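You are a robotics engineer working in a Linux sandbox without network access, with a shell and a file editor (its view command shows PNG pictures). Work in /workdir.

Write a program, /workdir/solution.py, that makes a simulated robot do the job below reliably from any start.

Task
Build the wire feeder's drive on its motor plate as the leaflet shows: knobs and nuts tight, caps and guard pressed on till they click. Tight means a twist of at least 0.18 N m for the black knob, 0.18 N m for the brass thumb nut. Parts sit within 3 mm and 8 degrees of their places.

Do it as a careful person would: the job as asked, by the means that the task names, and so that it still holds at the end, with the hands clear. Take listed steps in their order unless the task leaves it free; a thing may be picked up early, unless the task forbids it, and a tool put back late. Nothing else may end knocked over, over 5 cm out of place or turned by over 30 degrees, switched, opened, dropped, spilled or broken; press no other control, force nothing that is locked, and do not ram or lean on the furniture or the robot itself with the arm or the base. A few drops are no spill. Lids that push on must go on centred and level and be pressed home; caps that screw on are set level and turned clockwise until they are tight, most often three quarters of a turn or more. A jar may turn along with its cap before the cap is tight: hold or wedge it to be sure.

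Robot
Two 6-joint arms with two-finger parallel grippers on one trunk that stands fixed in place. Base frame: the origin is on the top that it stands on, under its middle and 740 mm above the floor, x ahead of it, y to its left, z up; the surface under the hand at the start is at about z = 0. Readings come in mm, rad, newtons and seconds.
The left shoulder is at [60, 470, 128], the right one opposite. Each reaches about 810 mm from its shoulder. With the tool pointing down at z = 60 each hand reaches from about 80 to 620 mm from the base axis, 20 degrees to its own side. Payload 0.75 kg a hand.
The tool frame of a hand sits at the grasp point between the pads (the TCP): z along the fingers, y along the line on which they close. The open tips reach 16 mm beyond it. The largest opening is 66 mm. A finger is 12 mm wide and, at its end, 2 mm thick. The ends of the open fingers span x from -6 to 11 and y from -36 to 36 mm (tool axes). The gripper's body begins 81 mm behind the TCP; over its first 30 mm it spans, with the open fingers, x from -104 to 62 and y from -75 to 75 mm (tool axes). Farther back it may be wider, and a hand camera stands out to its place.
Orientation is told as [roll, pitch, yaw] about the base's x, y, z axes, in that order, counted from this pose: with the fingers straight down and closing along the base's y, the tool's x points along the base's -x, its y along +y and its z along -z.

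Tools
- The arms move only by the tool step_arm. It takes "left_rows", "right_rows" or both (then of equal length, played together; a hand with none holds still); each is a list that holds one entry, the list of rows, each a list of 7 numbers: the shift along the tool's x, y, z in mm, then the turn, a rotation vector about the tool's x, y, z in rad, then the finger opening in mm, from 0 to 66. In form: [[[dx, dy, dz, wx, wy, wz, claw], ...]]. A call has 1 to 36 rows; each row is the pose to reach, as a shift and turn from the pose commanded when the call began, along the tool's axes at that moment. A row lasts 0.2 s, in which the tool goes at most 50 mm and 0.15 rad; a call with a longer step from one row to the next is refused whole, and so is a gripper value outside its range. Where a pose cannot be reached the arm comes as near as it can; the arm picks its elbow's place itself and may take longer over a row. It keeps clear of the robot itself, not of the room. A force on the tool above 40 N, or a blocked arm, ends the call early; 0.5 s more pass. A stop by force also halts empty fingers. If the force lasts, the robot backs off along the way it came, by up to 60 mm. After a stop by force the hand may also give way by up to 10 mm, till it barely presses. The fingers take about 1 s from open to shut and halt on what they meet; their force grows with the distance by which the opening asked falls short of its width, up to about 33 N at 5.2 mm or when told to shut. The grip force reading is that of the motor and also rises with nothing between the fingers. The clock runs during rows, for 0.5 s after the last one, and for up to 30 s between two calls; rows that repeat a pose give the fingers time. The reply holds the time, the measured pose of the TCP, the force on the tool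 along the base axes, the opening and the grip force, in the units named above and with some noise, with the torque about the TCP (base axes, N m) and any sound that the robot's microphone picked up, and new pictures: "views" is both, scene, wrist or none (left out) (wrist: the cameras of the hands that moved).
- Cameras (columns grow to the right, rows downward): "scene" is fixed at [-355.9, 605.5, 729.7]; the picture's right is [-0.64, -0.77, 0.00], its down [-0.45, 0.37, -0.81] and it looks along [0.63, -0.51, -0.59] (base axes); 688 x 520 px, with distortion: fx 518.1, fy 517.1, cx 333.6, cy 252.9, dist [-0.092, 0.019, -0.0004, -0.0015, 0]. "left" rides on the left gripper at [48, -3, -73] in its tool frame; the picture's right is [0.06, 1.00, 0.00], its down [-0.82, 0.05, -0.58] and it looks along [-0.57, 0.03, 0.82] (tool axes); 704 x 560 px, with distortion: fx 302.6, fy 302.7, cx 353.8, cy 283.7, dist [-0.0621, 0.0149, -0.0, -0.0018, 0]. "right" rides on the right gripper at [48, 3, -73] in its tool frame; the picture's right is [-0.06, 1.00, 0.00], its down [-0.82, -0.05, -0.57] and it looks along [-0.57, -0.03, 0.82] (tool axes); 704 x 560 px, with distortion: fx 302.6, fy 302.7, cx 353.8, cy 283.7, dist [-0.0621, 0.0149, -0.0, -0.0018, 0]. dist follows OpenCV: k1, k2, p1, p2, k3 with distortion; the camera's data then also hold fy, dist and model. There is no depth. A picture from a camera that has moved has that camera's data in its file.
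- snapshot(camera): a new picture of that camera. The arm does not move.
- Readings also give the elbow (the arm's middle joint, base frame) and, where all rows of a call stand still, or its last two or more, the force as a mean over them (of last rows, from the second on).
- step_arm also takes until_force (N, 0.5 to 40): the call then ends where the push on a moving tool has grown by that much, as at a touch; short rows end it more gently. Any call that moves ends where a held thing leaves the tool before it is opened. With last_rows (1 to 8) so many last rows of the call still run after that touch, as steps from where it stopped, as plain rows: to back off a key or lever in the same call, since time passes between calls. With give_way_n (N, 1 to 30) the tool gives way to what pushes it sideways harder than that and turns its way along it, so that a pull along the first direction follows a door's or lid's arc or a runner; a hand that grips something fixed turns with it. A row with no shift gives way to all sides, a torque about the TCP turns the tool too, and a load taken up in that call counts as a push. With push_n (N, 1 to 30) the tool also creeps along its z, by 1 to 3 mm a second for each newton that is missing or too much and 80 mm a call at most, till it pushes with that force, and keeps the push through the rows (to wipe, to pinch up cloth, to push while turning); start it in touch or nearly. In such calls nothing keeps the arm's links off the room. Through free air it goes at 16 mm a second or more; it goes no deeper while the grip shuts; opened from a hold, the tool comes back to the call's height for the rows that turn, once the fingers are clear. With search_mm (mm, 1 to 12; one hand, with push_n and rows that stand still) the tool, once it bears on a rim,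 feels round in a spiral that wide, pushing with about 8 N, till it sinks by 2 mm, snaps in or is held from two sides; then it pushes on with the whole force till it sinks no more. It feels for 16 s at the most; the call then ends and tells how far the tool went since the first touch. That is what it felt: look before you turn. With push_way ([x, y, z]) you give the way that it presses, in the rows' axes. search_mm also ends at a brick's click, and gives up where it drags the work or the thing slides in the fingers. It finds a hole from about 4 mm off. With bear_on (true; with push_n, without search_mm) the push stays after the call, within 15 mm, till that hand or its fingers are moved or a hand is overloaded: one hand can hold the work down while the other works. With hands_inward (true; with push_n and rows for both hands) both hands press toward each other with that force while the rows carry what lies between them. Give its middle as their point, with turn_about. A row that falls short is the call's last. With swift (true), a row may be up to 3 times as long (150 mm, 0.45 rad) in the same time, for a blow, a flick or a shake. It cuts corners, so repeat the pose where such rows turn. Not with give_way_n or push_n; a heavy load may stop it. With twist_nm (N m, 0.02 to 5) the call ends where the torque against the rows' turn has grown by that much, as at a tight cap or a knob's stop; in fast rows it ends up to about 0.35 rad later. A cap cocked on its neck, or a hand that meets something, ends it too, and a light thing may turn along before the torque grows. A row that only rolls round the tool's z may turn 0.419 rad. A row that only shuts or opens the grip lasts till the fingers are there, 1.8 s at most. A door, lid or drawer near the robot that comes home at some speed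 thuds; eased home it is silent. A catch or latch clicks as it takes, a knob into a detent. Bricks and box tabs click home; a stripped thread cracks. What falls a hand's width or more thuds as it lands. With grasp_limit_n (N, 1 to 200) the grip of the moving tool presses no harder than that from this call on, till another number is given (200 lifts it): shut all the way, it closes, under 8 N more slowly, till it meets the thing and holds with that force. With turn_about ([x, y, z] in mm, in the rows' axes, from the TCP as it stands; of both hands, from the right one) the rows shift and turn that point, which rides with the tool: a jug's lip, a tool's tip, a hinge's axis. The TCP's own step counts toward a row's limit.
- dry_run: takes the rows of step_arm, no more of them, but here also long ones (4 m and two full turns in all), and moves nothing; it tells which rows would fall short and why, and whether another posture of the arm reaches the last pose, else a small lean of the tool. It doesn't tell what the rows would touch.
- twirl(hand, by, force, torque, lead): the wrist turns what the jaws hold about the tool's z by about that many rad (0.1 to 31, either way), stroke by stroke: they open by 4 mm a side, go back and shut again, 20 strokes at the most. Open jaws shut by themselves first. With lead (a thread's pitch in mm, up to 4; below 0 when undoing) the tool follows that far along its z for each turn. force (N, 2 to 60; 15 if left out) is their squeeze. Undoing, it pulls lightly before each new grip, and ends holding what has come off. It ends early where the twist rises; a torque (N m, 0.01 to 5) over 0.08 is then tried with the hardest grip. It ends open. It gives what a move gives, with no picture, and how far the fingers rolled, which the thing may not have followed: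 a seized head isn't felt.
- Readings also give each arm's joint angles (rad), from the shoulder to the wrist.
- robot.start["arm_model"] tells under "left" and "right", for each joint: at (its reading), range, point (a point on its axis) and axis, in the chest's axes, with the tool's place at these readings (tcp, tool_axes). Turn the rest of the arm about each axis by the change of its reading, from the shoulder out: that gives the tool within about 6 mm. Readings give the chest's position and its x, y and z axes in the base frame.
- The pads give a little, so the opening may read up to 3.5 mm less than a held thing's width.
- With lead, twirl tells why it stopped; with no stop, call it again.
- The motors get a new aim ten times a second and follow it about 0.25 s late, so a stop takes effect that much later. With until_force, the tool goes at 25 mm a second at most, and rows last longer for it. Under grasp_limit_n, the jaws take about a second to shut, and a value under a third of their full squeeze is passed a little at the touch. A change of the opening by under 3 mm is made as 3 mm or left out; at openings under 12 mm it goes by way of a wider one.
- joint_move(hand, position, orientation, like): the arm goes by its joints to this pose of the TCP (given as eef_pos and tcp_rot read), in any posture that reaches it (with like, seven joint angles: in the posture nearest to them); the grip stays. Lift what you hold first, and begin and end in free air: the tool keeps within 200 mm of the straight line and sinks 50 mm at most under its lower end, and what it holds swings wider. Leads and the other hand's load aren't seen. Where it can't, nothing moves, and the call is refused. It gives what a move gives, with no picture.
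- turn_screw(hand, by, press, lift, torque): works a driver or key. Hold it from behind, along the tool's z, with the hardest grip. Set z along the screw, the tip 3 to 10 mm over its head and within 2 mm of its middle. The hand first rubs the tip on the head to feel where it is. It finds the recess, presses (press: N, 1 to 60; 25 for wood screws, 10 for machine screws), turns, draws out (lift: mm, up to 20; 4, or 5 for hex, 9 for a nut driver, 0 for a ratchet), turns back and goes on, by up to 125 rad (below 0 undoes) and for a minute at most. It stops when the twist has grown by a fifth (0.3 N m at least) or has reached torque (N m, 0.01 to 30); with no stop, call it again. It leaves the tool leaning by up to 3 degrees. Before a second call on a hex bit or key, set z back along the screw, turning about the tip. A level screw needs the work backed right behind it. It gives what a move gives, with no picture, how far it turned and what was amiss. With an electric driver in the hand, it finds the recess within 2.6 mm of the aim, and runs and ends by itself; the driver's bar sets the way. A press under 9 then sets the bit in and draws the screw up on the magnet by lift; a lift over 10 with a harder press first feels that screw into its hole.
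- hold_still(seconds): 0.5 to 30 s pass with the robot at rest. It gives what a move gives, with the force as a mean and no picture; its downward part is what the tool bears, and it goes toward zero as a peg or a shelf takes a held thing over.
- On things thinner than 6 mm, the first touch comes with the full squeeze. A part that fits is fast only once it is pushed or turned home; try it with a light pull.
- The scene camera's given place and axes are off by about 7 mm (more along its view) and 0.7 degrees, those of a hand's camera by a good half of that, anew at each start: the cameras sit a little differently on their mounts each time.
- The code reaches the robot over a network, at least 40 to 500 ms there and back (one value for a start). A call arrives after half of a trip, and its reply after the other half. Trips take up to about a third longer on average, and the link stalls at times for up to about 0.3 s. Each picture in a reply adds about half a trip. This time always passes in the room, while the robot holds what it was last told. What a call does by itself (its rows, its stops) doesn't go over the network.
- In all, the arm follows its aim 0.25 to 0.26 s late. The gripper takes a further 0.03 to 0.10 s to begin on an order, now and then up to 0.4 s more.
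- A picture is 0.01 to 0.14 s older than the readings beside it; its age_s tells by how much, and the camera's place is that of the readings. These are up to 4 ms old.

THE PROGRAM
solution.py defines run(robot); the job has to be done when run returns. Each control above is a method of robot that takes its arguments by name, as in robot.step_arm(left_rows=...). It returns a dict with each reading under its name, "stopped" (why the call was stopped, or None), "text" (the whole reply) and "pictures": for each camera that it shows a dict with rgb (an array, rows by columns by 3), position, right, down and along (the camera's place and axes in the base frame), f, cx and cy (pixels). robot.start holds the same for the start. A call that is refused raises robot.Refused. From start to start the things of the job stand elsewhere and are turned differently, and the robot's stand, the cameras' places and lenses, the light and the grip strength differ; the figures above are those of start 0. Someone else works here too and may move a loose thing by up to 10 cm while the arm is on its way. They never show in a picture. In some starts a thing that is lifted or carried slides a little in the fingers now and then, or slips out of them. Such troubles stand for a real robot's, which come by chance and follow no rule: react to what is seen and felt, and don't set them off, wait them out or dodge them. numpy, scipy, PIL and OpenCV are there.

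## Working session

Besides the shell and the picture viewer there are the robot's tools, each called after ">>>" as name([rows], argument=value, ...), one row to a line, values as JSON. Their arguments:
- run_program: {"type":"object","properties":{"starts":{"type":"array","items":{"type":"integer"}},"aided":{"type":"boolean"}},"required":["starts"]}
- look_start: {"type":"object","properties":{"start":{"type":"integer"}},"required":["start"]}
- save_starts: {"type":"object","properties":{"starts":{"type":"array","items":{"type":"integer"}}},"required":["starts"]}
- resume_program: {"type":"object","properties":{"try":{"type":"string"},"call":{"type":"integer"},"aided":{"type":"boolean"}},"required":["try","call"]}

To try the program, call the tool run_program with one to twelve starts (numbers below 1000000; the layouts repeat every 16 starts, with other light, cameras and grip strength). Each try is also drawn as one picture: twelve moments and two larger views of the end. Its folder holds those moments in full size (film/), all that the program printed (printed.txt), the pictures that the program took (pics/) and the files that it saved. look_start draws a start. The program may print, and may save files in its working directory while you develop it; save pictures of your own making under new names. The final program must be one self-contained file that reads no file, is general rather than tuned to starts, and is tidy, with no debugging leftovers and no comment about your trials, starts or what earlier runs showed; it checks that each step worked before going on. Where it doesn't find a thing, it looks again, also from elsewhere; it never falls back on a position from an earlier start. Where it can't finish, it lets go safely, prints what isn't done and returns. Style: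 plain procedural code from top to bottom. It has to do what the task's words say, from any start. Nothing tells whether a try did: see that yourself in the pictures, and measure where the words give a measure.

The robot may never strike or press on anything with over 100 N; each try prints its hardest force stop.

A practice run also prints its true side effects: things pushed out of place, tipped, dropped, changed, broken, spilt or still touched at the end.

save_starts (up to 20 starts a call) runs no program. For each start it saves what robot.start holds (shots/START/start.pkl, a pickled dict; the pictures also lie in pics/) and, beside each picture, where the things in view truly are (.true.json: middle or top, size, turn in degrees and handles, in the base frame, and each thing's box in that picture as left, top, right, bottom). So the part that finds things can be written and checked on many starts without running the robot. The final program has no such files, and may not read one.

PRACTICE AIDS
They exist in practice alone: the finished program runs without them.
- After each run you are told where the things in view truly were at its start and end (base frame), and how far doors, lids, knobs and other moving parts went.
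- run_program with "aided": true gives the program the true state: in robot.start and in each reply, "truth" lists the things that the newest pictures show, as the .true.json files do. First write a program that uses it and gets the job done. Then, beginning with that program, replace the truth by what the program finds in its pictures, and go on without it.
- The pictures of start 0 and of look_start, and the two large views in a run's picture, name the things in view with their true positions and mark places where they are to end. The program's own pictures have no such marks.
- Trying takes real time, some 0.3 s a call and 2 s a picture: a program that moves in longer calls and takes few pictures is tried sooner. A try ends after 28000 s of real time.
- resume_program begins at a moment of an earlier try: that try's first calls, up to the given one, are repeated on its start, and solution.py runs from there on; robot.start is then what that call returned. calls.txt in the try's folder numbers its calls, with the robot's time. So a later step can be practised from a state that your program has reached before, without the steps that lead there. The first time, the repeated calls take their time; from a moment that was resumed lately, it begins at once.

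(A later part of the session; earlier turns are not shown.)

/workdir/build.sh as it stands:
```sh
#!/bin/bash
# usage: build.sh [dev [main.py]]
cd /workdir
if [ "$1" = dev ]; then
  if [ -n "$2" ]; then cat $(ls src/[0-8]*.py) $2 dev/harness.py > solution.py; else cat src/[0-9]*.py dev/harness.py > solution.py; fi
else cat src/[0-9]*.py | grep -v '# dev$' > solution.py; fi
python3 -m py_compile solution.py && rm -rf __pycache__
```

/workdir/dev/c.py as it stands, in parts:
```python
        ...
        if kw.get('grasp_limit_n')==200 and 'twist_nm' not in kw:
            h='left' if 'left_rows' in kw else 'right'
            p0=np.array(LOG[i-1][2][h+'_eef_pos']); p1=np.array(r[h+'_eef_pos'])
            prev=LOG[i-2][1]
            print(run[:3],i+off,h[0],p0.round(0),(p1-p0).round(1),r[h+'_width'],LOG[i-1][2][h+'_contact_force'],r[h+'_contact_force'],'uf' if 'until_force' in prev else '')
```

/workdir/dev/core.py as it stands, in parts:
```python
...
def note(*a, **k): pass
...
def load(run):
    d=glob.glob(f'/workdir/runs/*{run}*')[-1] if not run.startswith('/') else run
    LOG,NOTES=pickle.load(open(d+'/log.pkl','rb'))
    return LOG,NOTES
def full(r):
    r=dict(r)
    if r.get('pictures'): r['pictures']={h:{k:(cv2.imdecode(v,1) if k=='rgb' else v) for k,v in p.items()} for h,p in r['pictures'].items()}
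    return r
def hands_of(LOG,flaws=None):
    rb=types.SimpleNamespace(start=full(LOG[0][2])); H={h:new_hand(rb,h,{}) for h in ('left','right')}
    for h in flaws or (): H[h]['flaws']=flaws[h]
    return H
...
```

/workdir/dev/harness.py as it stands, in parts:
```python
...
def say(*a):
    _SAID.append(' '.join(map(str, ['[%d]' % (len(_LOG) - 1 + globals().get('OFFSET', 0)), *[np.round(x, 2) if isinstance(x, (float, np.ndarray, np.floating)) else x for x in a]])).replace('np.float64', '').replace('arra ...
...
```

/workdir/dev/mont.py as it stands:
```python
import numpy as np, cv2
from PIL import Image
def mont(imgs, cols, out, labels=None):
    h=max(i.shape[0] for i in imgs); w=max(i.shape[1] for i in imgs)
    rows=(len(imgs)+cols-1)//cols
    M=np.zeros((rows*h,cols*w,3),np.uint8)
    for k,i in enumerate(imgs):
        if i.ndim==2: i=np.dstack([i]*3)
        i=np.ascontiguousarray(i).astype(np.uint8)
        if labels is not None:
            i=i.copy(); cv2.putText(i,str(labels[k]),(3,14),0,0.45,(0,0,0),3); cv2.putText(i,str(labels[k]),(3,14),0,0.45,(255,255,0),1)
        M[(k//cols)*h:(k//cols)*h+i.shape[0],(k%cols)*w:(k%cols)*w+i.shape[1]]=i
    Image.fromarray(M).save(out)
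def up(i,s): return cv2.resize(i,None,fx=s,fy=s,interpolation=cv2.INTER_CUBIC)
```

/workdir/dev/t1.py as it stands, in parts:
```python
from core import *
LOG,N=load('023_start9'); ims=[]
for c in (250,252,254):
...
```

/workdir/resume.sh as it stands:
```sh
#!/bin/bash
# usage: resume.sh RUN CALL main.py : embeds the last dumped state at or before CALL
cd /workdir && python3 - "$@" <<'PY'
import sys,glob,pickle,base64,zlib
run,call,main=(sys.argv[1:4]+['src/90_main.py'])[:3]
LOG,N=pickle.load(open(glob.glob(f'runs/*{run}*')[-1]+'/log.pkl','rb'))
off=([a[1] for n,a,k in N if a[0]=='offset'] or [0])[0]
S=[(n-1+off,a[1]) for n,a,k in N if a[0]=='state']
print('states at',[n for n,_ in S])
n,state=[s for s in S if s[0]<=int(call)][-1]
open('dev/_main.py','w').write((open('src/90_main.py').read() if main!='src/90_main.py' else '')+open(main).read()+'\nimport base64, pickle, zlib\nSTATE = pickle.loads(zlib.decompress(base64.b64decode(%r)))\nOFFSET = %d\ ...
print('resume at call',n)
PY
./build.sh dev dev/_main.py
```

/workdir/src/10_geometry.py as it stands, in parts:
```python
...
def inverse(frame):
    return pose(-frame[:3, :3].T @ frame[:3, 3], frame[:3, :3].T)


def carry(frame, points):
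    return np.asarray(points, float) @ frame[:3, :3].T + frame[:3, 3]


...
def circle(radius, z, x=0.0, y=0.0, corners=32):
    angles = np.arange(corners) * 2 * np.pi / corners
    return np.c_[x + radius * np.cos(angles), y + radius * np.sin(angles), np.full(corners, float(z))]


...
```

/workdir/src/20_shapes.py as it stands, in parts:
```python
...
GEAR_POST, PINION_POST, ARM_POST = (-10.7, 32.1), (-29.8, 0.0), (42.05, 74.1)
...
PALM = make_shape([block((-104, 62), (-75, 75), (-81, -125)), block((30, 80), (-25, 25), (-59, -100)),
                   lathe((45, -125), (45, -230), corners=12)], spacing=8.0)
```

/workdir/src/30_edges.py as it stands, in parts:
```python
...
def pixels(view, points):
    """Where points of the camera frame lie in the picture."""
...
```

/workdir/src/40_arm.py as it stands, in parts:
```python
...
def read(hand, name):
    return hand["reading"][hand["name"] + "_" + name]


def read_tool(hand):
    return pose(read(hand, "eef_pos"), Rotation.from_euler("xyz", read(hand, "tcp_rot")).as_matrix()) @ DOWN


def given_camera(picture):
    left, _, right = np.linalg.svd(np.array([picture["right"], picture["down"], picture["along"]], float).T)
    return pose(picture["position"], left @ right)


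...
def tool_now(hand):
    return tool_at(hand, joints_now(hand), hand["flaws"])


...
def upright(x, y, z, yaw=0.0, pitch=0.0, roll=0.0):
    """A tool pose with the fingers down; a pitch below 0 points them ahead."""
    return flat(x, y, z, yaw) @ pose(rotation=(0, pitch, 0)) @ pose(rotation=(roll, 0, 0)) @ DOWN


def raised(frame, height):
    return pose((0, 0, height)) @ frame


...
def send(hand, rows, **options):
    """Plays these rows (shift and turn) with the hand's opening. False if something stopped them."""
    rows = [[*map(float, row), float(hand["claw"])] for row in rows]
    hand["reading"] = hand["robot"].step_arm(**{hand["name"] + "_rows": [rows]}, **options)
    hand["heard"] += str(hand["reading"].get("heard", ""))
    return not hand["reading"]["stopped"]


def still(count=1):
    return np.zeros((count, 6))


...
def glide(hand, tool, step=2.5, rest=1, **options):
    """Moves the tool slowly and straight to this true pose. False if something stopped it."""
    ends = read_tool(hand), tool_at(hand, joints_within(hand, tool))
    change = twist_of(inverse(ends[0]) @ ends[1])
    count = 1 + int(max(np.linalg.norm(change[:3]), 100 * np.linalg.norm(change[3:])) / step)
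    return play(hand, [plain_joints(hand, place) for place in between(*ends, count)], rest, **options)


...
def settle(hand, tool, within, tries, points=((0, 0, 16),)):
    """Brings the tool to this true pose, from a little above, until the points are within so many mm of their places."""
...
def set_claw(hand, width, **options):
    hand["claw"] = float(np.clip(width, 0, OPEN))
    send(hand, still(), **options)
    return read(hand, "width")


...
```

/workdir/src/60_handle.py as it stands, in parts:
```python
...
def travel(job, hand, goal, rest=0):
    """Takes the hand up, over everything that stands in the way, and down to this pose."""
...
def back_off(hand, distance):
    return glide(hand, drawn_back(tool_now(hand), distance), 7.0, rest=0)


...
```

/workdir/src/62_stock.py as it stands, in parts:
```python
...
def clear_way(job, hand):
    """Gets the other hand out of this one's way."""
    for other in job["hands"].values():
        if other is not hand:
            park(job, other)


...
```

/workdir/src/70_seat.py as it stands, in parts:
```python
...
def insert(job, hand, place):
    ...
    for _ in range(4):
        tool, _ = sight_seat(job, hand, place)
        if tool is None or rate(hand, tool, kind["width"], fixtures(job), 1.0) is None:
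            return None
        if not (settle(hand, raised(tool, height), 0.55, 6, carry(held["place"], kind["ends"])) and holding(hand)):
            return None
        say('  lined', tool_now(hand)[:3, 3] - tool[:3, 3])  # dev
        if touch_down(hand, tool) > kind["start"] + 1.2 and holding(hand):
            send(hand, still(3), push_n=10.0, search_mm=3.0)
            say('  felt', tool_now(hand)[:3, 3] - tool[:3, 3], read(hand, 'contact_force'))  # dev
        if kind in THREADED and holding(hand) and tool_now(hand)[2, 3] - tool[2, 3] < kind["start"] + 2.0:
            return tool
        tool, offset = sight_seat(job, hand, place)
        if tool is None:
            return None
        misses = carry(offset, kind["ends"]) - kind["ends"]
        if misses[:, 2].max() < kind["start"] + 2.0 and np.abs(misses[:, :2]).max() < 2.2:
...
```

View /workdir/runs/024_start4/film/11_720s.png

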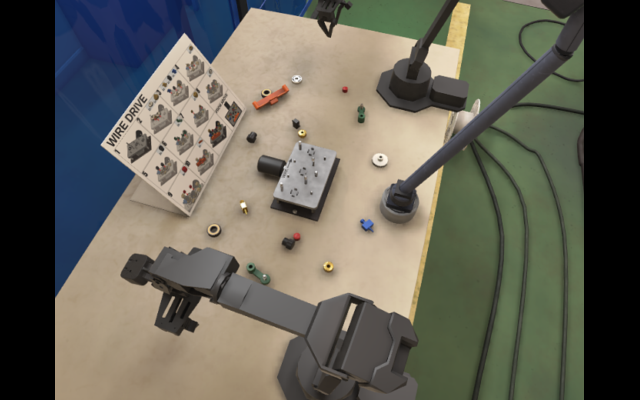

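```bash
cd /workdir/dev && python3 - <<'E'
from core import *
LOG,N=load('023_start9')
for c in (245,246,267):
    print(c,LOG[c][2]['text'][:100],'...',[l for l in LOG[c][2]['text'].split('\n') if not l.startswith(('left_','right_','chest'))]); print(LOG[c][2].keys())
for run in ('022','023_start9','023_start3'):
  LOG,N=load(run)
  for i,(n,k,r) in enumerate(LOG):
    if 'push_n' in k:
        h='left' if 'left_rows' in k else 'right'
        print(run,i,k['push_n'],k.get('search_mm'),str(r['stopped'])[:40],round(r['t']-LOG[i-1][2]['t'],1),r[h+'_contact_force'],r[h+'_moment'],'->',LOG[i+1][2][h+'_contact_force'],round(LOG[i+1][2]['t']-r['t'],1),np.subtract(LOG[i+1][2][h+'_eef_pos'],r[h+'_eef_pos']))
E
```

```text
245 t: 618.2
left_eef_pos: [326.9, 450.3, 202.4]
left_tcp_rot: [0.0, 0.01, 0.054]
left_contact_force: [0 ... ['t: 618.2', "right joints allow a turn about the tool's z of: [3.491, -2.443]", "stopped in row 11 (right hand): the force on the tool changed by as much as was asked; the commanded pose now lies on the row's line, as far along as the tool got"]
dict_keys(['stopped', 'text', 't', 'left_eef_pos', 'left_tcp_rot', 'left_contact_force', 'left_moment', 'left_width', 'left_grip_force', 'left_joint angles', 'left_elbow', 'right_eef_pos', 'right_tcp_rot', 'right_contact_force', 'right_moment', 'right_width', 'right_grip_force', 'right_joint angles', 'right_elbow', "right joints allow a turn about the tool's z of", 'chest position', 'chest axes', 'stopped in row 11 (right hand)', 'truth', 'pictures'])
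246 t: 636.2
left_eef_pos: [326.9, 450.3, 202.4]
left_tcp_rot: [0.0, 0.01, 0.054]
left_contact_force: [- ... ['t: 636.2', "right joints allow a turn about the tool's z of: [3.491, -2.618]", 'the right tool went since the first touch: [-2.3, -0.9, -0.8]']
dict_keys(['stopped', 'text', 't', 'left_eef_pos', 'left_tcp_rot', 'left_contact_force', 'left_mean force', 'left_moment', 'left_width', 'left_grip_force', 'left_joint angles', 'left_elbow', 'right_eef_pos', 'right_tcp_rot', 'right_contact_force', 'right_mean force', 'right_moment', 'right_width', 'right_grip_force', 'right_joint angles', 'right_elbow', "right joints allow a turn about the tool's z of", 'the right tool went since the first touch', 'chest position', 'chest axes', 'truth', 'pictures'])
267 t: 684.7
left_eef_pos: [326.9, 450.3, 202.4]
left_tcp_rot: [0.0, 0.01, 0.054]
left_contact_force: [0 ... ['t: 684.7', "right joints allow a turn about the tool's z of: [3.491, -2.443]", 'the right tool went since the first touch: [0.7, 0.5, -5.2]', 'stopped in row 3 (right hand): it sank and bears again, or is held from two sides; the commanded pose is now the measured one']
dict_keys(['stopped', 'text', 't', 'left_eef_pos', 'left_tcp_rot', 'left_contact_force', 'left_mean force', 'left_moment', 'left_width', 'left_grip_force', 'left_joint angles', 'left_elbow', 'right_eef_pos', 'right_tcp_rot', 'right_contact_force', 'right_mean force', 'right_moment', 'right_width', 'right_grip_force', 'right_joint angles', 'right_elbow', "right joints allow a turn about the tool's z of", 'the right tool went since the first touch', 'chest position', 'chest axes', 'stopped in row 3 (right hand)', 'truth', 'pictures'])
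022 188 10.0 3.0 None 18.0 [2.4, -3.5, 6.3] [-0.06, -0.07, -0.02] -> [2.9, -4.7, 6.6] 1.0 [0. 0. 0.]
022 242 10.0 3.0 None 17.8 [0.4, -4.7, 10.1] [0.29, 0.11, 0.04] -> [-2.2, 0.1, 0.8] 2.4 [-1.   1.5 -0.7]
022 243 4.0 None None 2.4 [-2.2, 0.1, 0.8] [0.05, -0.17, 0.04] -> [-0.4, 2.0, -0.5] 4.6 [ 5.3  4.2 -1.3]
022 281 4.0 None None 2.4 [-1.6, -2.4, 5.3] [0.02, 0.1, 0.01] -> [-0.9, -1.2, -0.4] 4.1 [ 1.3  0.3 -2.5]
022 326 10.0 3.0 None 19.8 [3.6, -1.5, 7.1] [-0.05, -0.08, 0.03] -> [4.9, -1.7, 6.1] 0.9 [-0.1  0.   0. ]
022 363 4.0 None None 2.4 [-1.2, 4.8, -0.4] [0.03, -0.03, 0.04] -> [0.5, 0.5, 0.8] 4.4 [ 0.2 -1.  -0.1]
022 398 4.0 None stopped in row 3 (left hand): the torque 1.4 [0.3, -0.4, 1.3] [0.05, 0.11, -0.08] -> [1.4, -1.1, 0.5] 1.8 [-0.1  0.   0. ]
022 419 4.0 None None 2.8 [-5.6, -9.2, 6.6] [-0.09, -0.02, 0.04] -> [0.4, 0.5, 0.7] 4.0 [ 1.7  3.7 -1.3]
022 456 4.0 None stopped in row 4 (right hand): the torqu 1.6 [-0.3, 0.4, -0.9] [0.0, -0.04, -0.06] -> [-0.3, -1.9, -1.7] 1.8 [ 0.1 -0.1  0.1]
022 515 24.0 None None 2.9 [-5.4, 10.3, 21.7] [0.26, 0.13, 0.02] -> [0.4, -0.4, 0.2] 2.4 [-0.3 -0.2 -0.1]
022 532 24.0 None None 3.0 [-5.6, -11.1, 21.1] [-0.29, 0.14, -0.02] -> [0.4, 0.7, 0.3] 2.4 [-0.2  0.1  0. ]
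022 550 10.0 3.0 None 18.2 [5.1, 14.6, 8.6] [-0.18, 0.01, -0.05] -> [3.7, 14.3, 6.5] 1.0 [0.  0.  0.1]
022 552 24.0 None None 2.9 [0.0, 1.5, 25.3] [-0.28, 0.11, -0.01] -> [2.9, 3.9, 23.0] 1.4 [ 7.7 -1.1 -1.5]
023_start9 246 10.0 3.0 None 18.0 [12.5, 7.4, 7.7] [0.01, 0.21, 0.04] -> [12.3, 8.2, 8.4] 0.8 [0. 0. 0.]
023_start9 267 10.0 3.0 stopped in row 3 (right hand): it sank a 3.1 [0.4, 0.5, 2.9] [0.02, 0.07, -0.01] -> [0.5, 0.6, 2.1] 0.8 [0. 0. 0.]
023_start9 283 4.0 None None 2.8 [-4.0, -8.8, 8.4] [0.01, 0.02, 0.04] -> [0.2, 1.5, 0.0] 3.8 [ 2.1  2.5 -2.2]
023_start9 342 4.0 None None 2.2 [-2.7, -3.6, 1.4] [0.09, 0.09, 0.01] -> [-0.2, -0.3, 1.0] 3.9 [ 1.8  0.2 -0.7]
023_start9 383 10.0 3.0 None 18.6 [-0.6, 1.7, 13.5] [0.19, 0.17, 0.02] -> [0.0, 1.5, 13.6] 0.8 [ 0.1 -0.1  0. ]
023_start9 428 10.0 3.0 stopped in row 3 (left hand): it sank an 15.8 [0.5, -1.1, 1.9] [-0.05, -0.09, -0.01] -> [1.5, -2.0, 2.3] 2.6 [-6.2  4.1 -0.5]
023_start9 429 4.0 None stopped in row 6 (left hand): the torque 2.6 [1.5, -2.0, 2.3] [-0.08, 0.04, -0.02] -> [0.9, -1.0, 0.4] 1.6 [ 0.3 -0.2 -1.9]
023_start9 489 4.0 None None 2.6 [-4.5, -5.2, 10.7] [-0.09, 0.08, 0.03] -> [0.4, 0.1, 1.4] 3.8 [ 3.1  2.7 -1.4]
023_start9 589 24.0 None None 2.7 [-6.1, -10.8, 26.7] [-0.35, 0.13, -0.02] -> [-4.3, -5.3, 23.8] 1.0 [-1.8  3.4  0. ]
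023_start9 617 24.0 None None 2.8 [-6.6, -9.3, 21.6] [-0.18, 0.18, 0.01] -> [-4.5, -4.6, 20.3] 1.0 [-1.6  3.1 -0.2]
023_start9 637 24.0 None None 2.6 [-4.7, -9.1, 21.8] [-0.19, 0.08, -0.03] -> [-7.1, -14.1, 30.8] 3.0 [ 0.   0.  -0.1]
023_start9 638 30.0 None None 3.0 [-7.1, -14.1, 30.8] [-0.4, 0.17, 0.04] -> [-1.9, -4.7, 3.9] 3.6 [-0.1  0.1  0. ]
023_start9 641 30.0 None None 3.5 [-7.1, -15.6, 32.9] [-0.41, 0.22, -0.02] -> [-0.5, -7.5, 25.6] 1.0 [ 8.5  0.4 -0.3]
023_start3 225 4.0 None None 2.6 [-1.2, -0.5, 0.8] [0.0, -0.09, 0.07] -> [-0.1, -0.2, 0.5] 4.0 [-0.3  0.5 -0.5]
023_start3 267 4.0 None None 2.9 [-1.9, -6.7, 5.8] [0.01, 0.07, 0.08] -> [-0.4, -0.2, 1.4] 4.1 [ 0.5  1.5 -1.5]
023_start3 302 10.0 3.0 None 20.0 [7.5, 13.3, 4.3] [0.03, -0.06, -0.13] -> [5.4, 10.8, 2.0] 1.0 [0. 0. 0.]
```

```bash
cd /workdir/dev && cat > stiff.py <<'E'
def build(job):
    for hand in job['hands'].values():
        clear_way(job, hand)
        spot = carry(job['plate'], (ARM_POST[0], hand['side'] * ARM_POST[1], 25 + 16))
        tool = upright(*spot, -0.6 * hand['side'])
        hand['claw'] = 30
        travel(job, hand, raised(tool, 30)); settle(hand, raised(tool, 20), 1.0, 4); glide(hand, tool)
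        set_claw(hand, 0)
        def rep(tag): say(tag, tool_now(hand)[:3, 3], read(hand, 'contact_force'), read(hand, 'moment'), hand['reading']['t'])
        rep('grip')
        for axis, size in ((0, 6), (1, 6), (2, 4), (3, 0.03), (4, 0.03)):
            for k in (1, 1, -1, -1, -1, -1, 1, 1):
                send(hand, [np.eye(6)[axis] * size * k] * 3); note('K', hand['name'], axis, size * k); rep('K%d' % axis)
        for off in ((12, 12, 0), (-12, 0, 6)):
            send(hand, [np.r_[off, 0, 0, 0]] * 3); rep('off')
            send(hand, still(5), give_way_n=1.0); rep('gave')
            send(hand, still(10), give_way_n=1.0); rep('gave')
        send(hand, still(8), push_n=15.0); rep('push')
        send(hand, still(5), give_way_n=1.0); rep('gave')
        set_claw(hand, 30); rep('open')
        back_off(hand, 40); rep('back')
    return []
E
cd .. && ./resume.sh 022 67 dev/stiff.py
```

```text
states at [67, 87, 104, 123, 143, 162, 192, 212, 228, 265, 311, 331, 347, 405, 465, 481, 498, 518, 535, 555]
resume at call 67
```

>>> resume_program(try="022_start4", call=67, aided=true)

```text
start 4: the program ran to its end; ended at 410 s after 113 calls; force stops 0; side effects: none; picture: runs/025_start4/film.png
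truly, at the start (base frame, mm): brass pinion middle [231.0, 380.0, 10.0], turned 95.0 degrees; blue inlet guide middle [56.0, 162.0, 14.0], turned -178.0 degrees; black middle guide middle [459.0, -104.0, 14.0], turned 153.0 degrees; brass outlet guide middle [454.0, 77.0, 14.0], turned 132.0 degrees; white gear middle [520.0, 352.0, 11.0], turned -119.0 degrees; yellow drive roll middle [465.0, 219.0, 6.0], turned -139.0 degrees; green pressure arm middle [293.0, 279.0, 16.0], turned 145.0 degrees; silver pressure roll middle [385.0, 366.0, 6.0], turned 96.0 degrees; white gear middle [57.0, -105.0, 11.0], turned -113.0 degrees; yellow drive roll middle [505.0, -295.0, 6.0], turned 105.0 degrees; green pressure arm middle [150.0, -275.0, 16.0], turned 42.0 degrees; silver pressure roll middle [443.0, -399.0, 6.0], turned -22.0 degrees; black knob middle [288.0, 193.0, 14.0], turned 70.0 degrees; red cap middle [227.0, 156.0, 7.0], turned -112.0 degrees; brass thumb nut middle [105.0, 216.0, 9.0], turned -82.0 degrees; black knob middle [487.0, -222.0, 14.0], turned -39.0 degrees
truly, at the end (base frame, mm): brass pinion middle [231.0, 380.0, 10.0], turned 95.0 degrees; blue inlet guide middle [56.0, 162.0, 14.0], turned -178.0 degrees; black middle guide middle [459.0, -104.0, 14.0], turned 153.0 degrees; brass outlet guide middle [454.0, 77.0, 14.0], turned 132.0 degrees; white gear middle [520.0, 352.0, 11.0], turned -119.0 degrees; yellow drive roll middle [465.0, 219.0, 6.0], turned -139.0 degrees; green pressure arm middle [293.0, 279.0, 16.0], turned 145.0 degrees; silver pressure roll middle [385.0, 366.0, 6.0], turned 96.0 degrees; white gear middle [57.0, -105.0, 11.0], turned -113.0 degrees; yellow drive roll middle [505.0, -295.0, 6.0], turned 105.0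 degrees; green pressure arm middle [150.0, -275.0, 16.0], turned 42.0 degrees; silver pressure roll middle [443.0, -399.0, 6.0], turned -22.0 degrees; black knob middle [288.0, 193.0, 14.0], turned 70.0 degrees; red cap middle [227.0, 156.0, 7.0], turned -112.0 degrees; brass thumb nut middle [105.0, 216.0, 9.0], turned -82.0 degrees; black knob middle [487.0, -222.0, 14.0], turned -39.0 degrees
The drive is built.
cpu 1 |
```

```bash
cd /workdir; cut -c1-130 runs/025*/said.txt | sed -E 's/  +/ /g' | head -64
```

```text
[73] grip [308.47 71.94 90.16] [-0.7, -0.1, 5.4] [0.1, 0.03, 0.01] 234.7
[74] K0 [308.39 72.16 90.17] [6.2, -10.0, 7.1] [0.24, 0.22, -0.01] 236.2
[75] K0 [308.21 72.37 90.08] [11.7, -16.9, 4.9] [0.23, 0.07, 0.03] 237.6
[76] K0 [308.2 72.27 90.18] [3.4, -4.8, 0.0] [-0.31, -0.31, -0.02] 239.0
[77] K0 [308.37 72.05 90.15] [-1.0, 1.9, 2.3] [-0.34, -0.29, -0.02] 240.4
[78] K0 [308.45 71.83 90.14] [-7.8, 11.1, 7.0] [-0.3, -0.13, 0.06] 241.7
[79] K0 [308.63 71.71 90.14] [-13.2, 17.7, 9.3] [-0.23, 0.02, 0.11] 243.2
[80] K0 [308.64 71.71 90.15] [-7.3, 9.2, 13.1] [0.3, 0.33, 0.01] 244.5
[81] K0 [308.47 71.93 90.07] [0.8, -0.3, 9.9] [0.32, 0.29, -0.03] 245.9
[82] K1 [308.48 72.03 90.07] [1.2, -4.3, 9.3] [0.28, 0.24, -0.02] 247.3
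[83] K1 [308.39 72.04 90.09] [2.3, -8.5, 8.0] [0.28, 0.05, 0.08] 248.7
[84] K1 [308.39 72.04 90.09] [-0.3, -1.9, -0.1] [-0.25, -0.25, -0.02] 250.1
[85] K1 [308.39 72.04 90.08] [-0.3, 0.8, 1.5] [-0.3, -0.13, -0.06] 251.4
[86] K1 [308.46 71.94 90.05] [-4.3, 7.2, 4.0] [-0.31, -0.05, -0.05] 252.8
[87] K1 [308.55 71.83 90.04] [-4.2, 12.6, 7.1] [-0.33, 0.07, -0.06] 254.2
[88] K1 [308.55 71.83 90.04] [-2.0, 6.4, 7.0] [-0.03, 0.15, 0.02] 255.6
[89] K1 [308.45 71.83 90.04] [0.0, 1.2, 10.1] [0.2, 0.2, 0.02] 257.0
[90] K2 [308.46 71.94 90.04] [-1.5, 3.3, 13.0] [0.3, 0.28, 0.0] 258.4
[91] K2 [308.47 72.05 90.06] [-2.2, 2.9, 17.0] [0.31, 0.26, -0.03] 259.8
[92] K2 [308.48 72.05 90.06] [-2.6, 5.1, 7.5] [-0.19, -0.16, -0.03] 261.2
[93] K2 [308.47 71.95 90.05] [-2.2, 2.2, 3.1] [-0.33, -0.26, -0.03] 262.6
[94] K2 [308.47 71.94 90.06] [-0.1, 1.0, -2.2] [-0.39, -0.28, -0.03] 264.0
[95] K2 [308.46 71.94 90.05] [0.9, -1.5, -8.4] [-0.39, -0.25, 0.04] 265.4
[96] K2 [308.46 71.94 90.04] [-0.7, 1.3, 0.2] [-0.22, -0.1, -0.05] 266.8
[97] K2 [308.46 71.94 90.05] [-0.4, 1.6, 7.8] [0.1, 0.13, -0.02] 268.1
[98] K3 [308.62 72.1 89.94] [-1.4, 2.0, 10.5] [0.48, -0.1, -0.03] 269.5
[99] K3 [308.8 72.36 89.85] [-1.6, 0.8, 10.0] [0.56, -0.26, -0.05] 270.9
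[100] K3 [308.67 72.28 89.81] [-1.8, 1.5, 4.7] [0.16, -0.04, 0.03] 272.3
[101] K3 [308.5 72.03 89.79] [0.3, 0.5, 0.1] [-0.26, -0.02, 0.04] 273.6
[102] K3 [308.41 71.76 89.78] [-1.7, 2.8, 1.8] [-0.59, 0.15, 0.11] 275.0
[103] K3 [308.23 71.53 89.93] [-1.3, 1.9, 1.2] [-0.64, 0.21, 0.0] 276.4
[104] K3 [308.36 71.49 89.79] [-1.1, 3.0, 7.9] [-0.1, -0.01, 0.07] 277.8
[105] K3 [308.56 71.83 89.65] [-0.4, 0.5, 10.1] [0.27, 0.19, -0.06] 279.2
[106] K4 [308.76 71.79 89.69] [-0.6, 2.2, 1.3] [-0.27, -0.33, -0.01] 280.6
[107] K4 [309.16 71.64 89.51] [-0.4, 1.3, 1.3] [-0.31, -0.28, 0.0] 282.0
[108] K4 [309.06 71.66 89.5 ] [-0.3, 0.7, 9.9] [0.16, 0.37, -0.02] 283.4
[109] K4 [308.77 71.91 89.48] [0.1, 0.2, 9.2] [0.21, 0.37, -0.01] 284.8
[110] K4 [308.47 71.96 89.55] [0.0, 0.0, 9.4] [0.17, 0.38, -0.01] 286.1
[111] K4 [308.09 72.24 89.51] [-0.3, 0.6, 9.2] [0.14, 0.43, -0.05] 287.5
[112] K4 [308.27 72.1 89.62] [-0.8, 3.7, 2.1] [-0.34, -0.17, 0.0] 288.9
[113] K4 [308.56 71.95 89.64] [-2.1, 1.4, 0.3] [-0.4, -0.26, 0.05] 290.3
[114] off [308.23 72.38 89.59] [14.7, -26.0, 1.4] [0.22, -0.09, 0.08] 291.6
[115] gave [308.48 72.05 89.66] [-1.6, 0.2, 4.4] [-0.08, 0.09, -0.04] 293.4
[116] gave [308.48 72.05 89.66] [-1.5, -0.2, 1.1] [-0.18, -0.1, -0.05] 296.2
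[117] off [308.74 71.72 89.63] [-17.2, 21.0, 15.5] [-0.18, 0.07, 0.07] 297.6
[118] gave [308.58 71.93 89.67] [2.2, -7.5, -3.6] [0.12, -0.19, -0.03] 299.4
[119] gave [308.58 71.93 89.67] [-1.6, -1.7, -1.3] [0.0, -0.01, -0.06] 302.2
[120] push [308.6 72.04 89.59] [-4.1, 2.9, 15.1] [0.46, 0.23, 0.01] 304.6
[121] gave [308.58 71.93 89.58] [-1.0, -1.7, -2.1] [-0.29, -0.14, 0.02] 306.4
[122] open [312.19 75.12 89.7 ] [-0.8, 2.0, -0.3] [-0.15, -0.01, -0.01] 307.8
[123] back [312.67 75.34 135.65] [0.4, -0.3, -1.4] [-0.11, 0.0, 0.0] 309.8
[129] grip [308.22 -75.51 90.04] [-1.7, -3.2, 4.0] [0.11, -0.03, 0.02] 328.8
[130] K0 [308.15 -75.51 90. ] [4.3, 7.4, 5.6] [-0.25, 0.19, 0.01] 330.2
[131] K0 [308.02 -75.64 89.9 ] [12.1, 17.8, 3.9] [-0.21, 0.05, -0.08] 331.6
[132] K0 [308.11 -75.64 90. ] [5.4, 9.4, 0.1] [0.27, -0.3, -0.05] 333.0
[133] K0 [308.24 -75.52 90. ] [-2.2, -1.4, 2.3] [0.25, -0.21, 0.01] 334.4
[134] K0 [308.38 -75.39 90. ] [-7.5, -9.3, 7.4] [0.17, -0.18, -0.02] 335.8
[135] K0 [308.54 -75.26 89.91] [-13.4, -18.2, 8.6] [0.15, -0.01, -0.05] 337.2
[136] K0 [308.45 -75.27 89.87] [-5.7, -7.5, 12.8] [-0.35, 0.35, 0.01] 338.6
[137] K0 [308.31 -75.38 89.88] [1.0, 0.6, 9.8] [-0.29, 0.28, 0.02] 339.9
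[138] K1 [308.3 -75.39 89.87] [-2.4, -6.0, 6.6] [0.1, 0.2, 0.13] 341.3
[139] K1 [308.4 -75.32 89.76] [-2.4, -9.9, 5.8] [0.22, 0.1, 0.16] 342.7
[140] K1 [308.3 -75.32 89.86] [-0.3, -1.9, 6.1] [-0.18, 0.16, 0.06] 344.1
[141] K1 [308.3 -75.42 89.85] [1.4, 0.7, 8.9] [-0.28, 0.18, -0.01] 345.5
```

```bash
cd /workdir/dev && cat > t2.py <<'E'
from core import *
ims=[]
for run in ('022','023_start3','023_start9'):
    LOG,N=load(run); r=full(LOG[0][2]); H=hands_of(LOG); v=dict(r['pictures']['scene']); cam=given_camera(v)
    for h in H.values():
        tool=read_tool(h); pl=inverse(cam)@tool
        a=pixels(v,carry(pl,np.vstack([PALM['corners'],[[0,0,30]]]))); box=np.r_[a.min(0)-10,a.max(0)+10].astype(int)
        x0,y0=max(box[0],0),max(box[1],0)
        im=np.clip(v['rgb'][y0:box[3],x0:box[2]].astype(float)*1.8,0,255).astype(np.uint8); s=620/max(im.shape[:2]); im=up(im,s)
        for p in pixels(v,carry(pl,PALM['points'])): cv2.circle(im,(int((p[0]-x0)*s),int((p[1]-y0)*s)),1,(255,0,255),-1)
        ims.append(im)
mont(ims,3,'/workdir/pics/t.png')
E
python3 t2.py
```

```text
(no output)
```

View /workdir/pics/t.png

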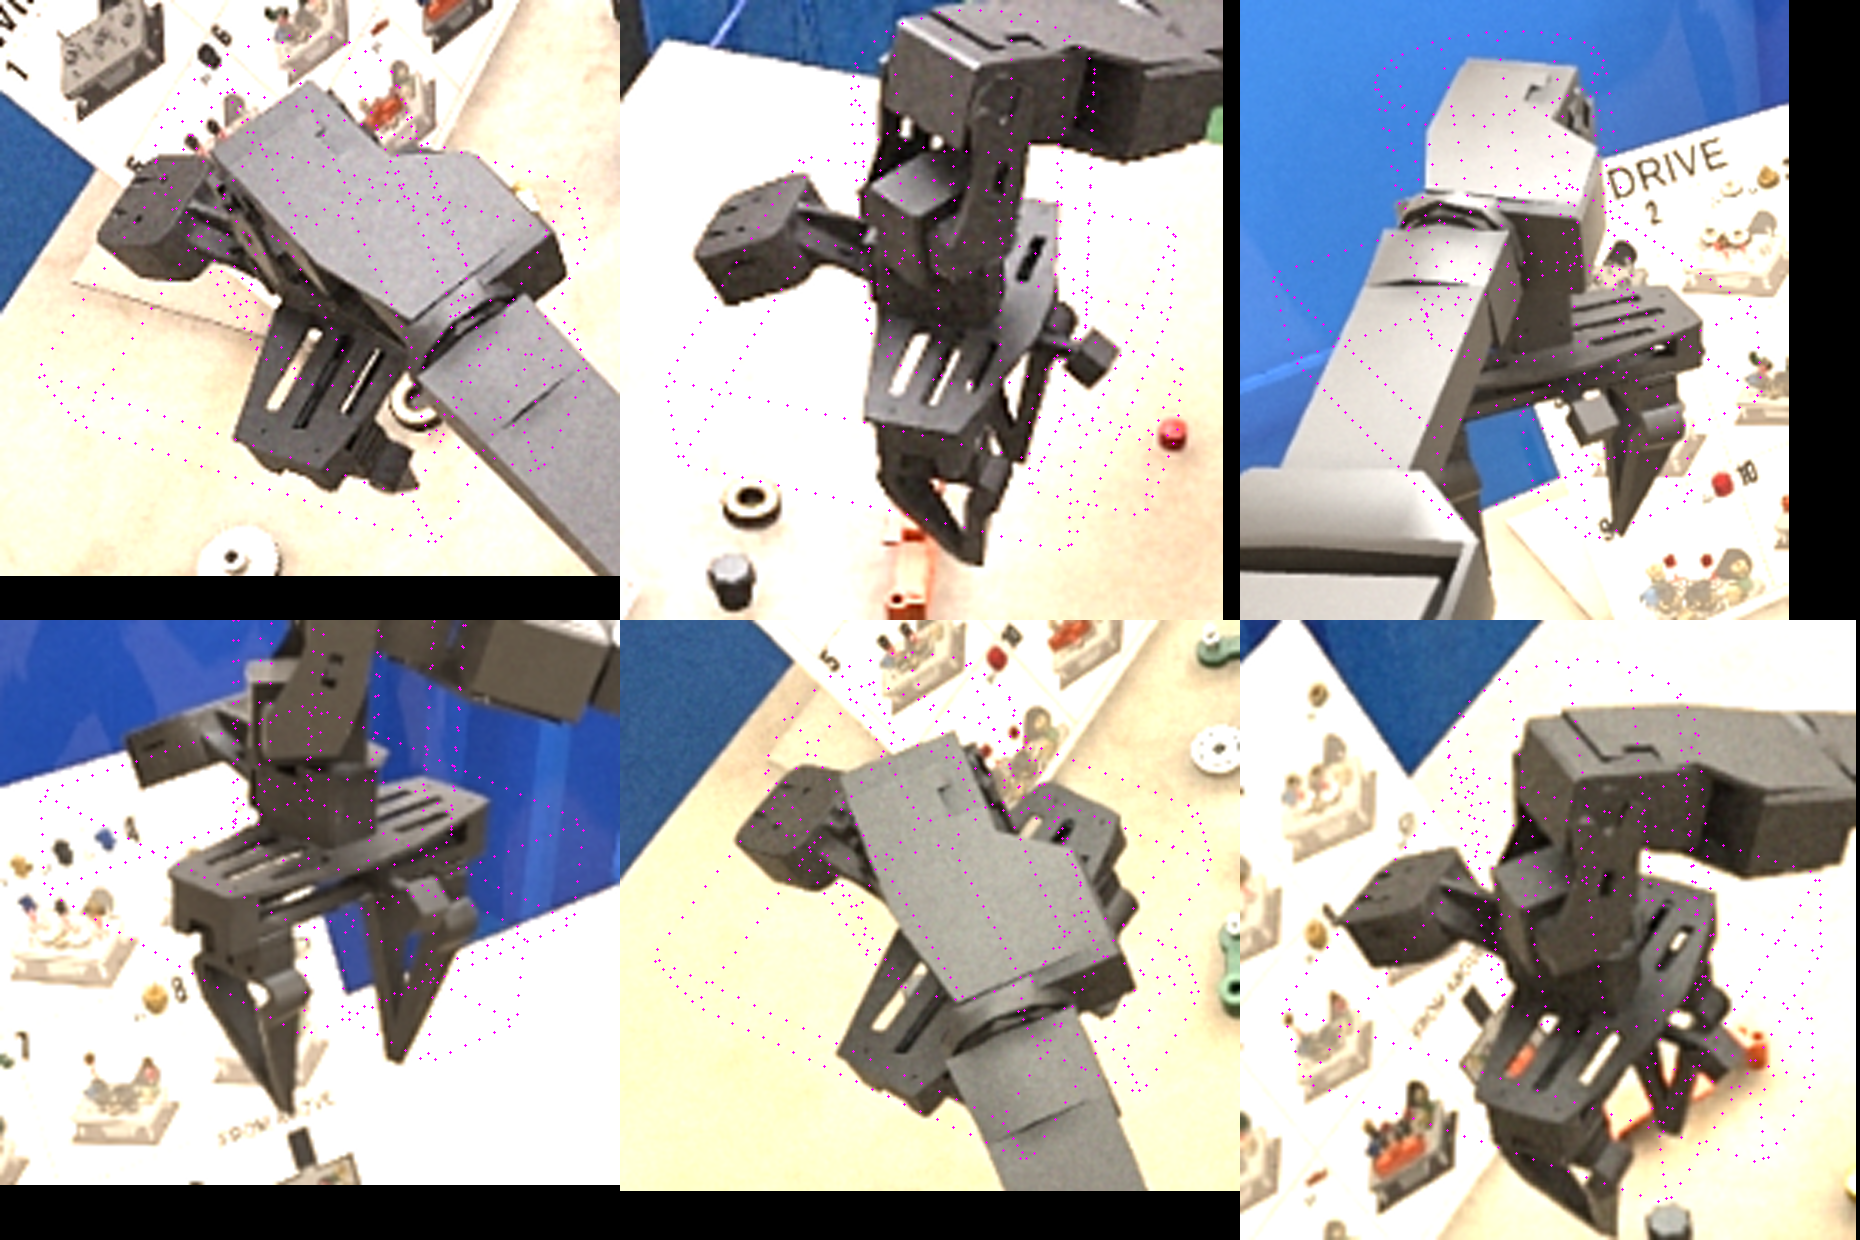

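```bash
cd /workdir && ls . src dev runs 2>/dev/null | head -120 && wc -l src/*.py && cat build.sh resume.sh
```

```text
.:
build.sh
dev
pics
resume.sh
runs
shots
solution.py
src
start0

dev:
_main.py
b.py
c.py
cal0.py
cal1.py
closeups.py
colstat.py
core.py
crops.py
crops2.py
data.py
det.py
drop.py
ed.py
f.sh
fing.py
fing2.py
fing3.py
fitplate.py
fr.py
g.py
h.py
harness.py
k.py
lib0.py
lib1.py
main1.py
main2.py
main3.py
main4.py
main5.py
main6.py
mont.py
obs0.pkl
ortho.py
platefits.pkl
poses1.pkl
pshapes.py
pshapes2.py
recal.py
show.py
stiff.py
t.py
t1.py
t2.py
tr.py
tru.py
tuneparts.py
tuneplate.py

runs:
002_start1
003_start1
004_start3
005_start3
006_start3
006_start6
007_start0
007_start11
007_start5
007_start8
008_start0
008_start11
008_start14
008_start25
008_start3
008_start7
009_start3
010_start3
011_start3
012_start3
013_start0
014_start0
015_start0
016_start0
017_start3
018_start0
018_start3
018_start5
019_start2
020_start2
021_start2
022_start4
023_start3
023_start9
024_start4
025_start4

src:
10_geometry.py
20_shapes.py
22_parts.py
30_edges.py
40_arm.py
45_colours.py
50_calibrate.py
55_find.py
60_handle.py
62_stock.py
65_pick.py
70_seat.py
72_fasten.py
75_plan.py
90_main.py
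  179 src/10_geometry.py
   68 src/20_shapes.py
   87 src/22_parts.py
  156 src/30_edges.py
  233 src/40_arm.py
   70 src/45_colours.py
  146 src/50_calibrate.py
  178 src/55_find.py
   73 src/60_handle.py
   76 src/62_stock.py
  155 src/65_pick.py
  136 src/70_seat.py
   87 src/72_fasten.py
   99 src/75_plan.py
  175 src/90_main.py
 1918 total
#!/bin/bash
# usage: build.sh [dev [main.py]]
cd /workdir
if [ "$1" = dev ]; then
  if [ -n "$2" ]; then cat $(ls src/[0-8]*.py) $2 dev/harness.py > solution.py; else cat src/[0-9]*.py dev/harness.py > solution.py; fi
else cat src/[0-9]*.py | grep -v '# dev$' > solution.py; fi
python3 -m py_compile solution.py && rm -rf __pycache__
#!/bin/bash
# usage: resume.sh RUN CALL main.py : embeds the last dumped state at or before CALL
cd /workdir && python3 - "$@" <<'PY'
import sys,glob,pickle,base64,zlib
run,call,main=(sys.argv[1:4]+['src/90_main.py'])[:3]
LOG,N=pickle.load(open(glob.glob(f'runs/*{run}*')[-1]+'/log.pkl','rb'))
off=([a[1] for n,a,k in N if a[0]=='offset'] or [0])[0]
S=[(n-1+off,a[1]) for n,a,k in N if a[0]=='state']
print('states at',[n for n,_ in S])
n,state=[s for s in S if s[0]<=int(call)][-1]
open('dev/_main.py','w').write((open('src/90_main.py').read() if main!='src/90_main.py' else '')+open(main).read()+'\nimport base64, pickle, zlib\nSTATE = pickle.loads(zlib.decompress(base64.b64decode(%r)))\nOFFSET = %d\n'%(base64.b64encode(zlib.compress(pickle.dumps(state))),n))
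print('resume at call',n)
PY
./build.sh dev dev/_main.py
```

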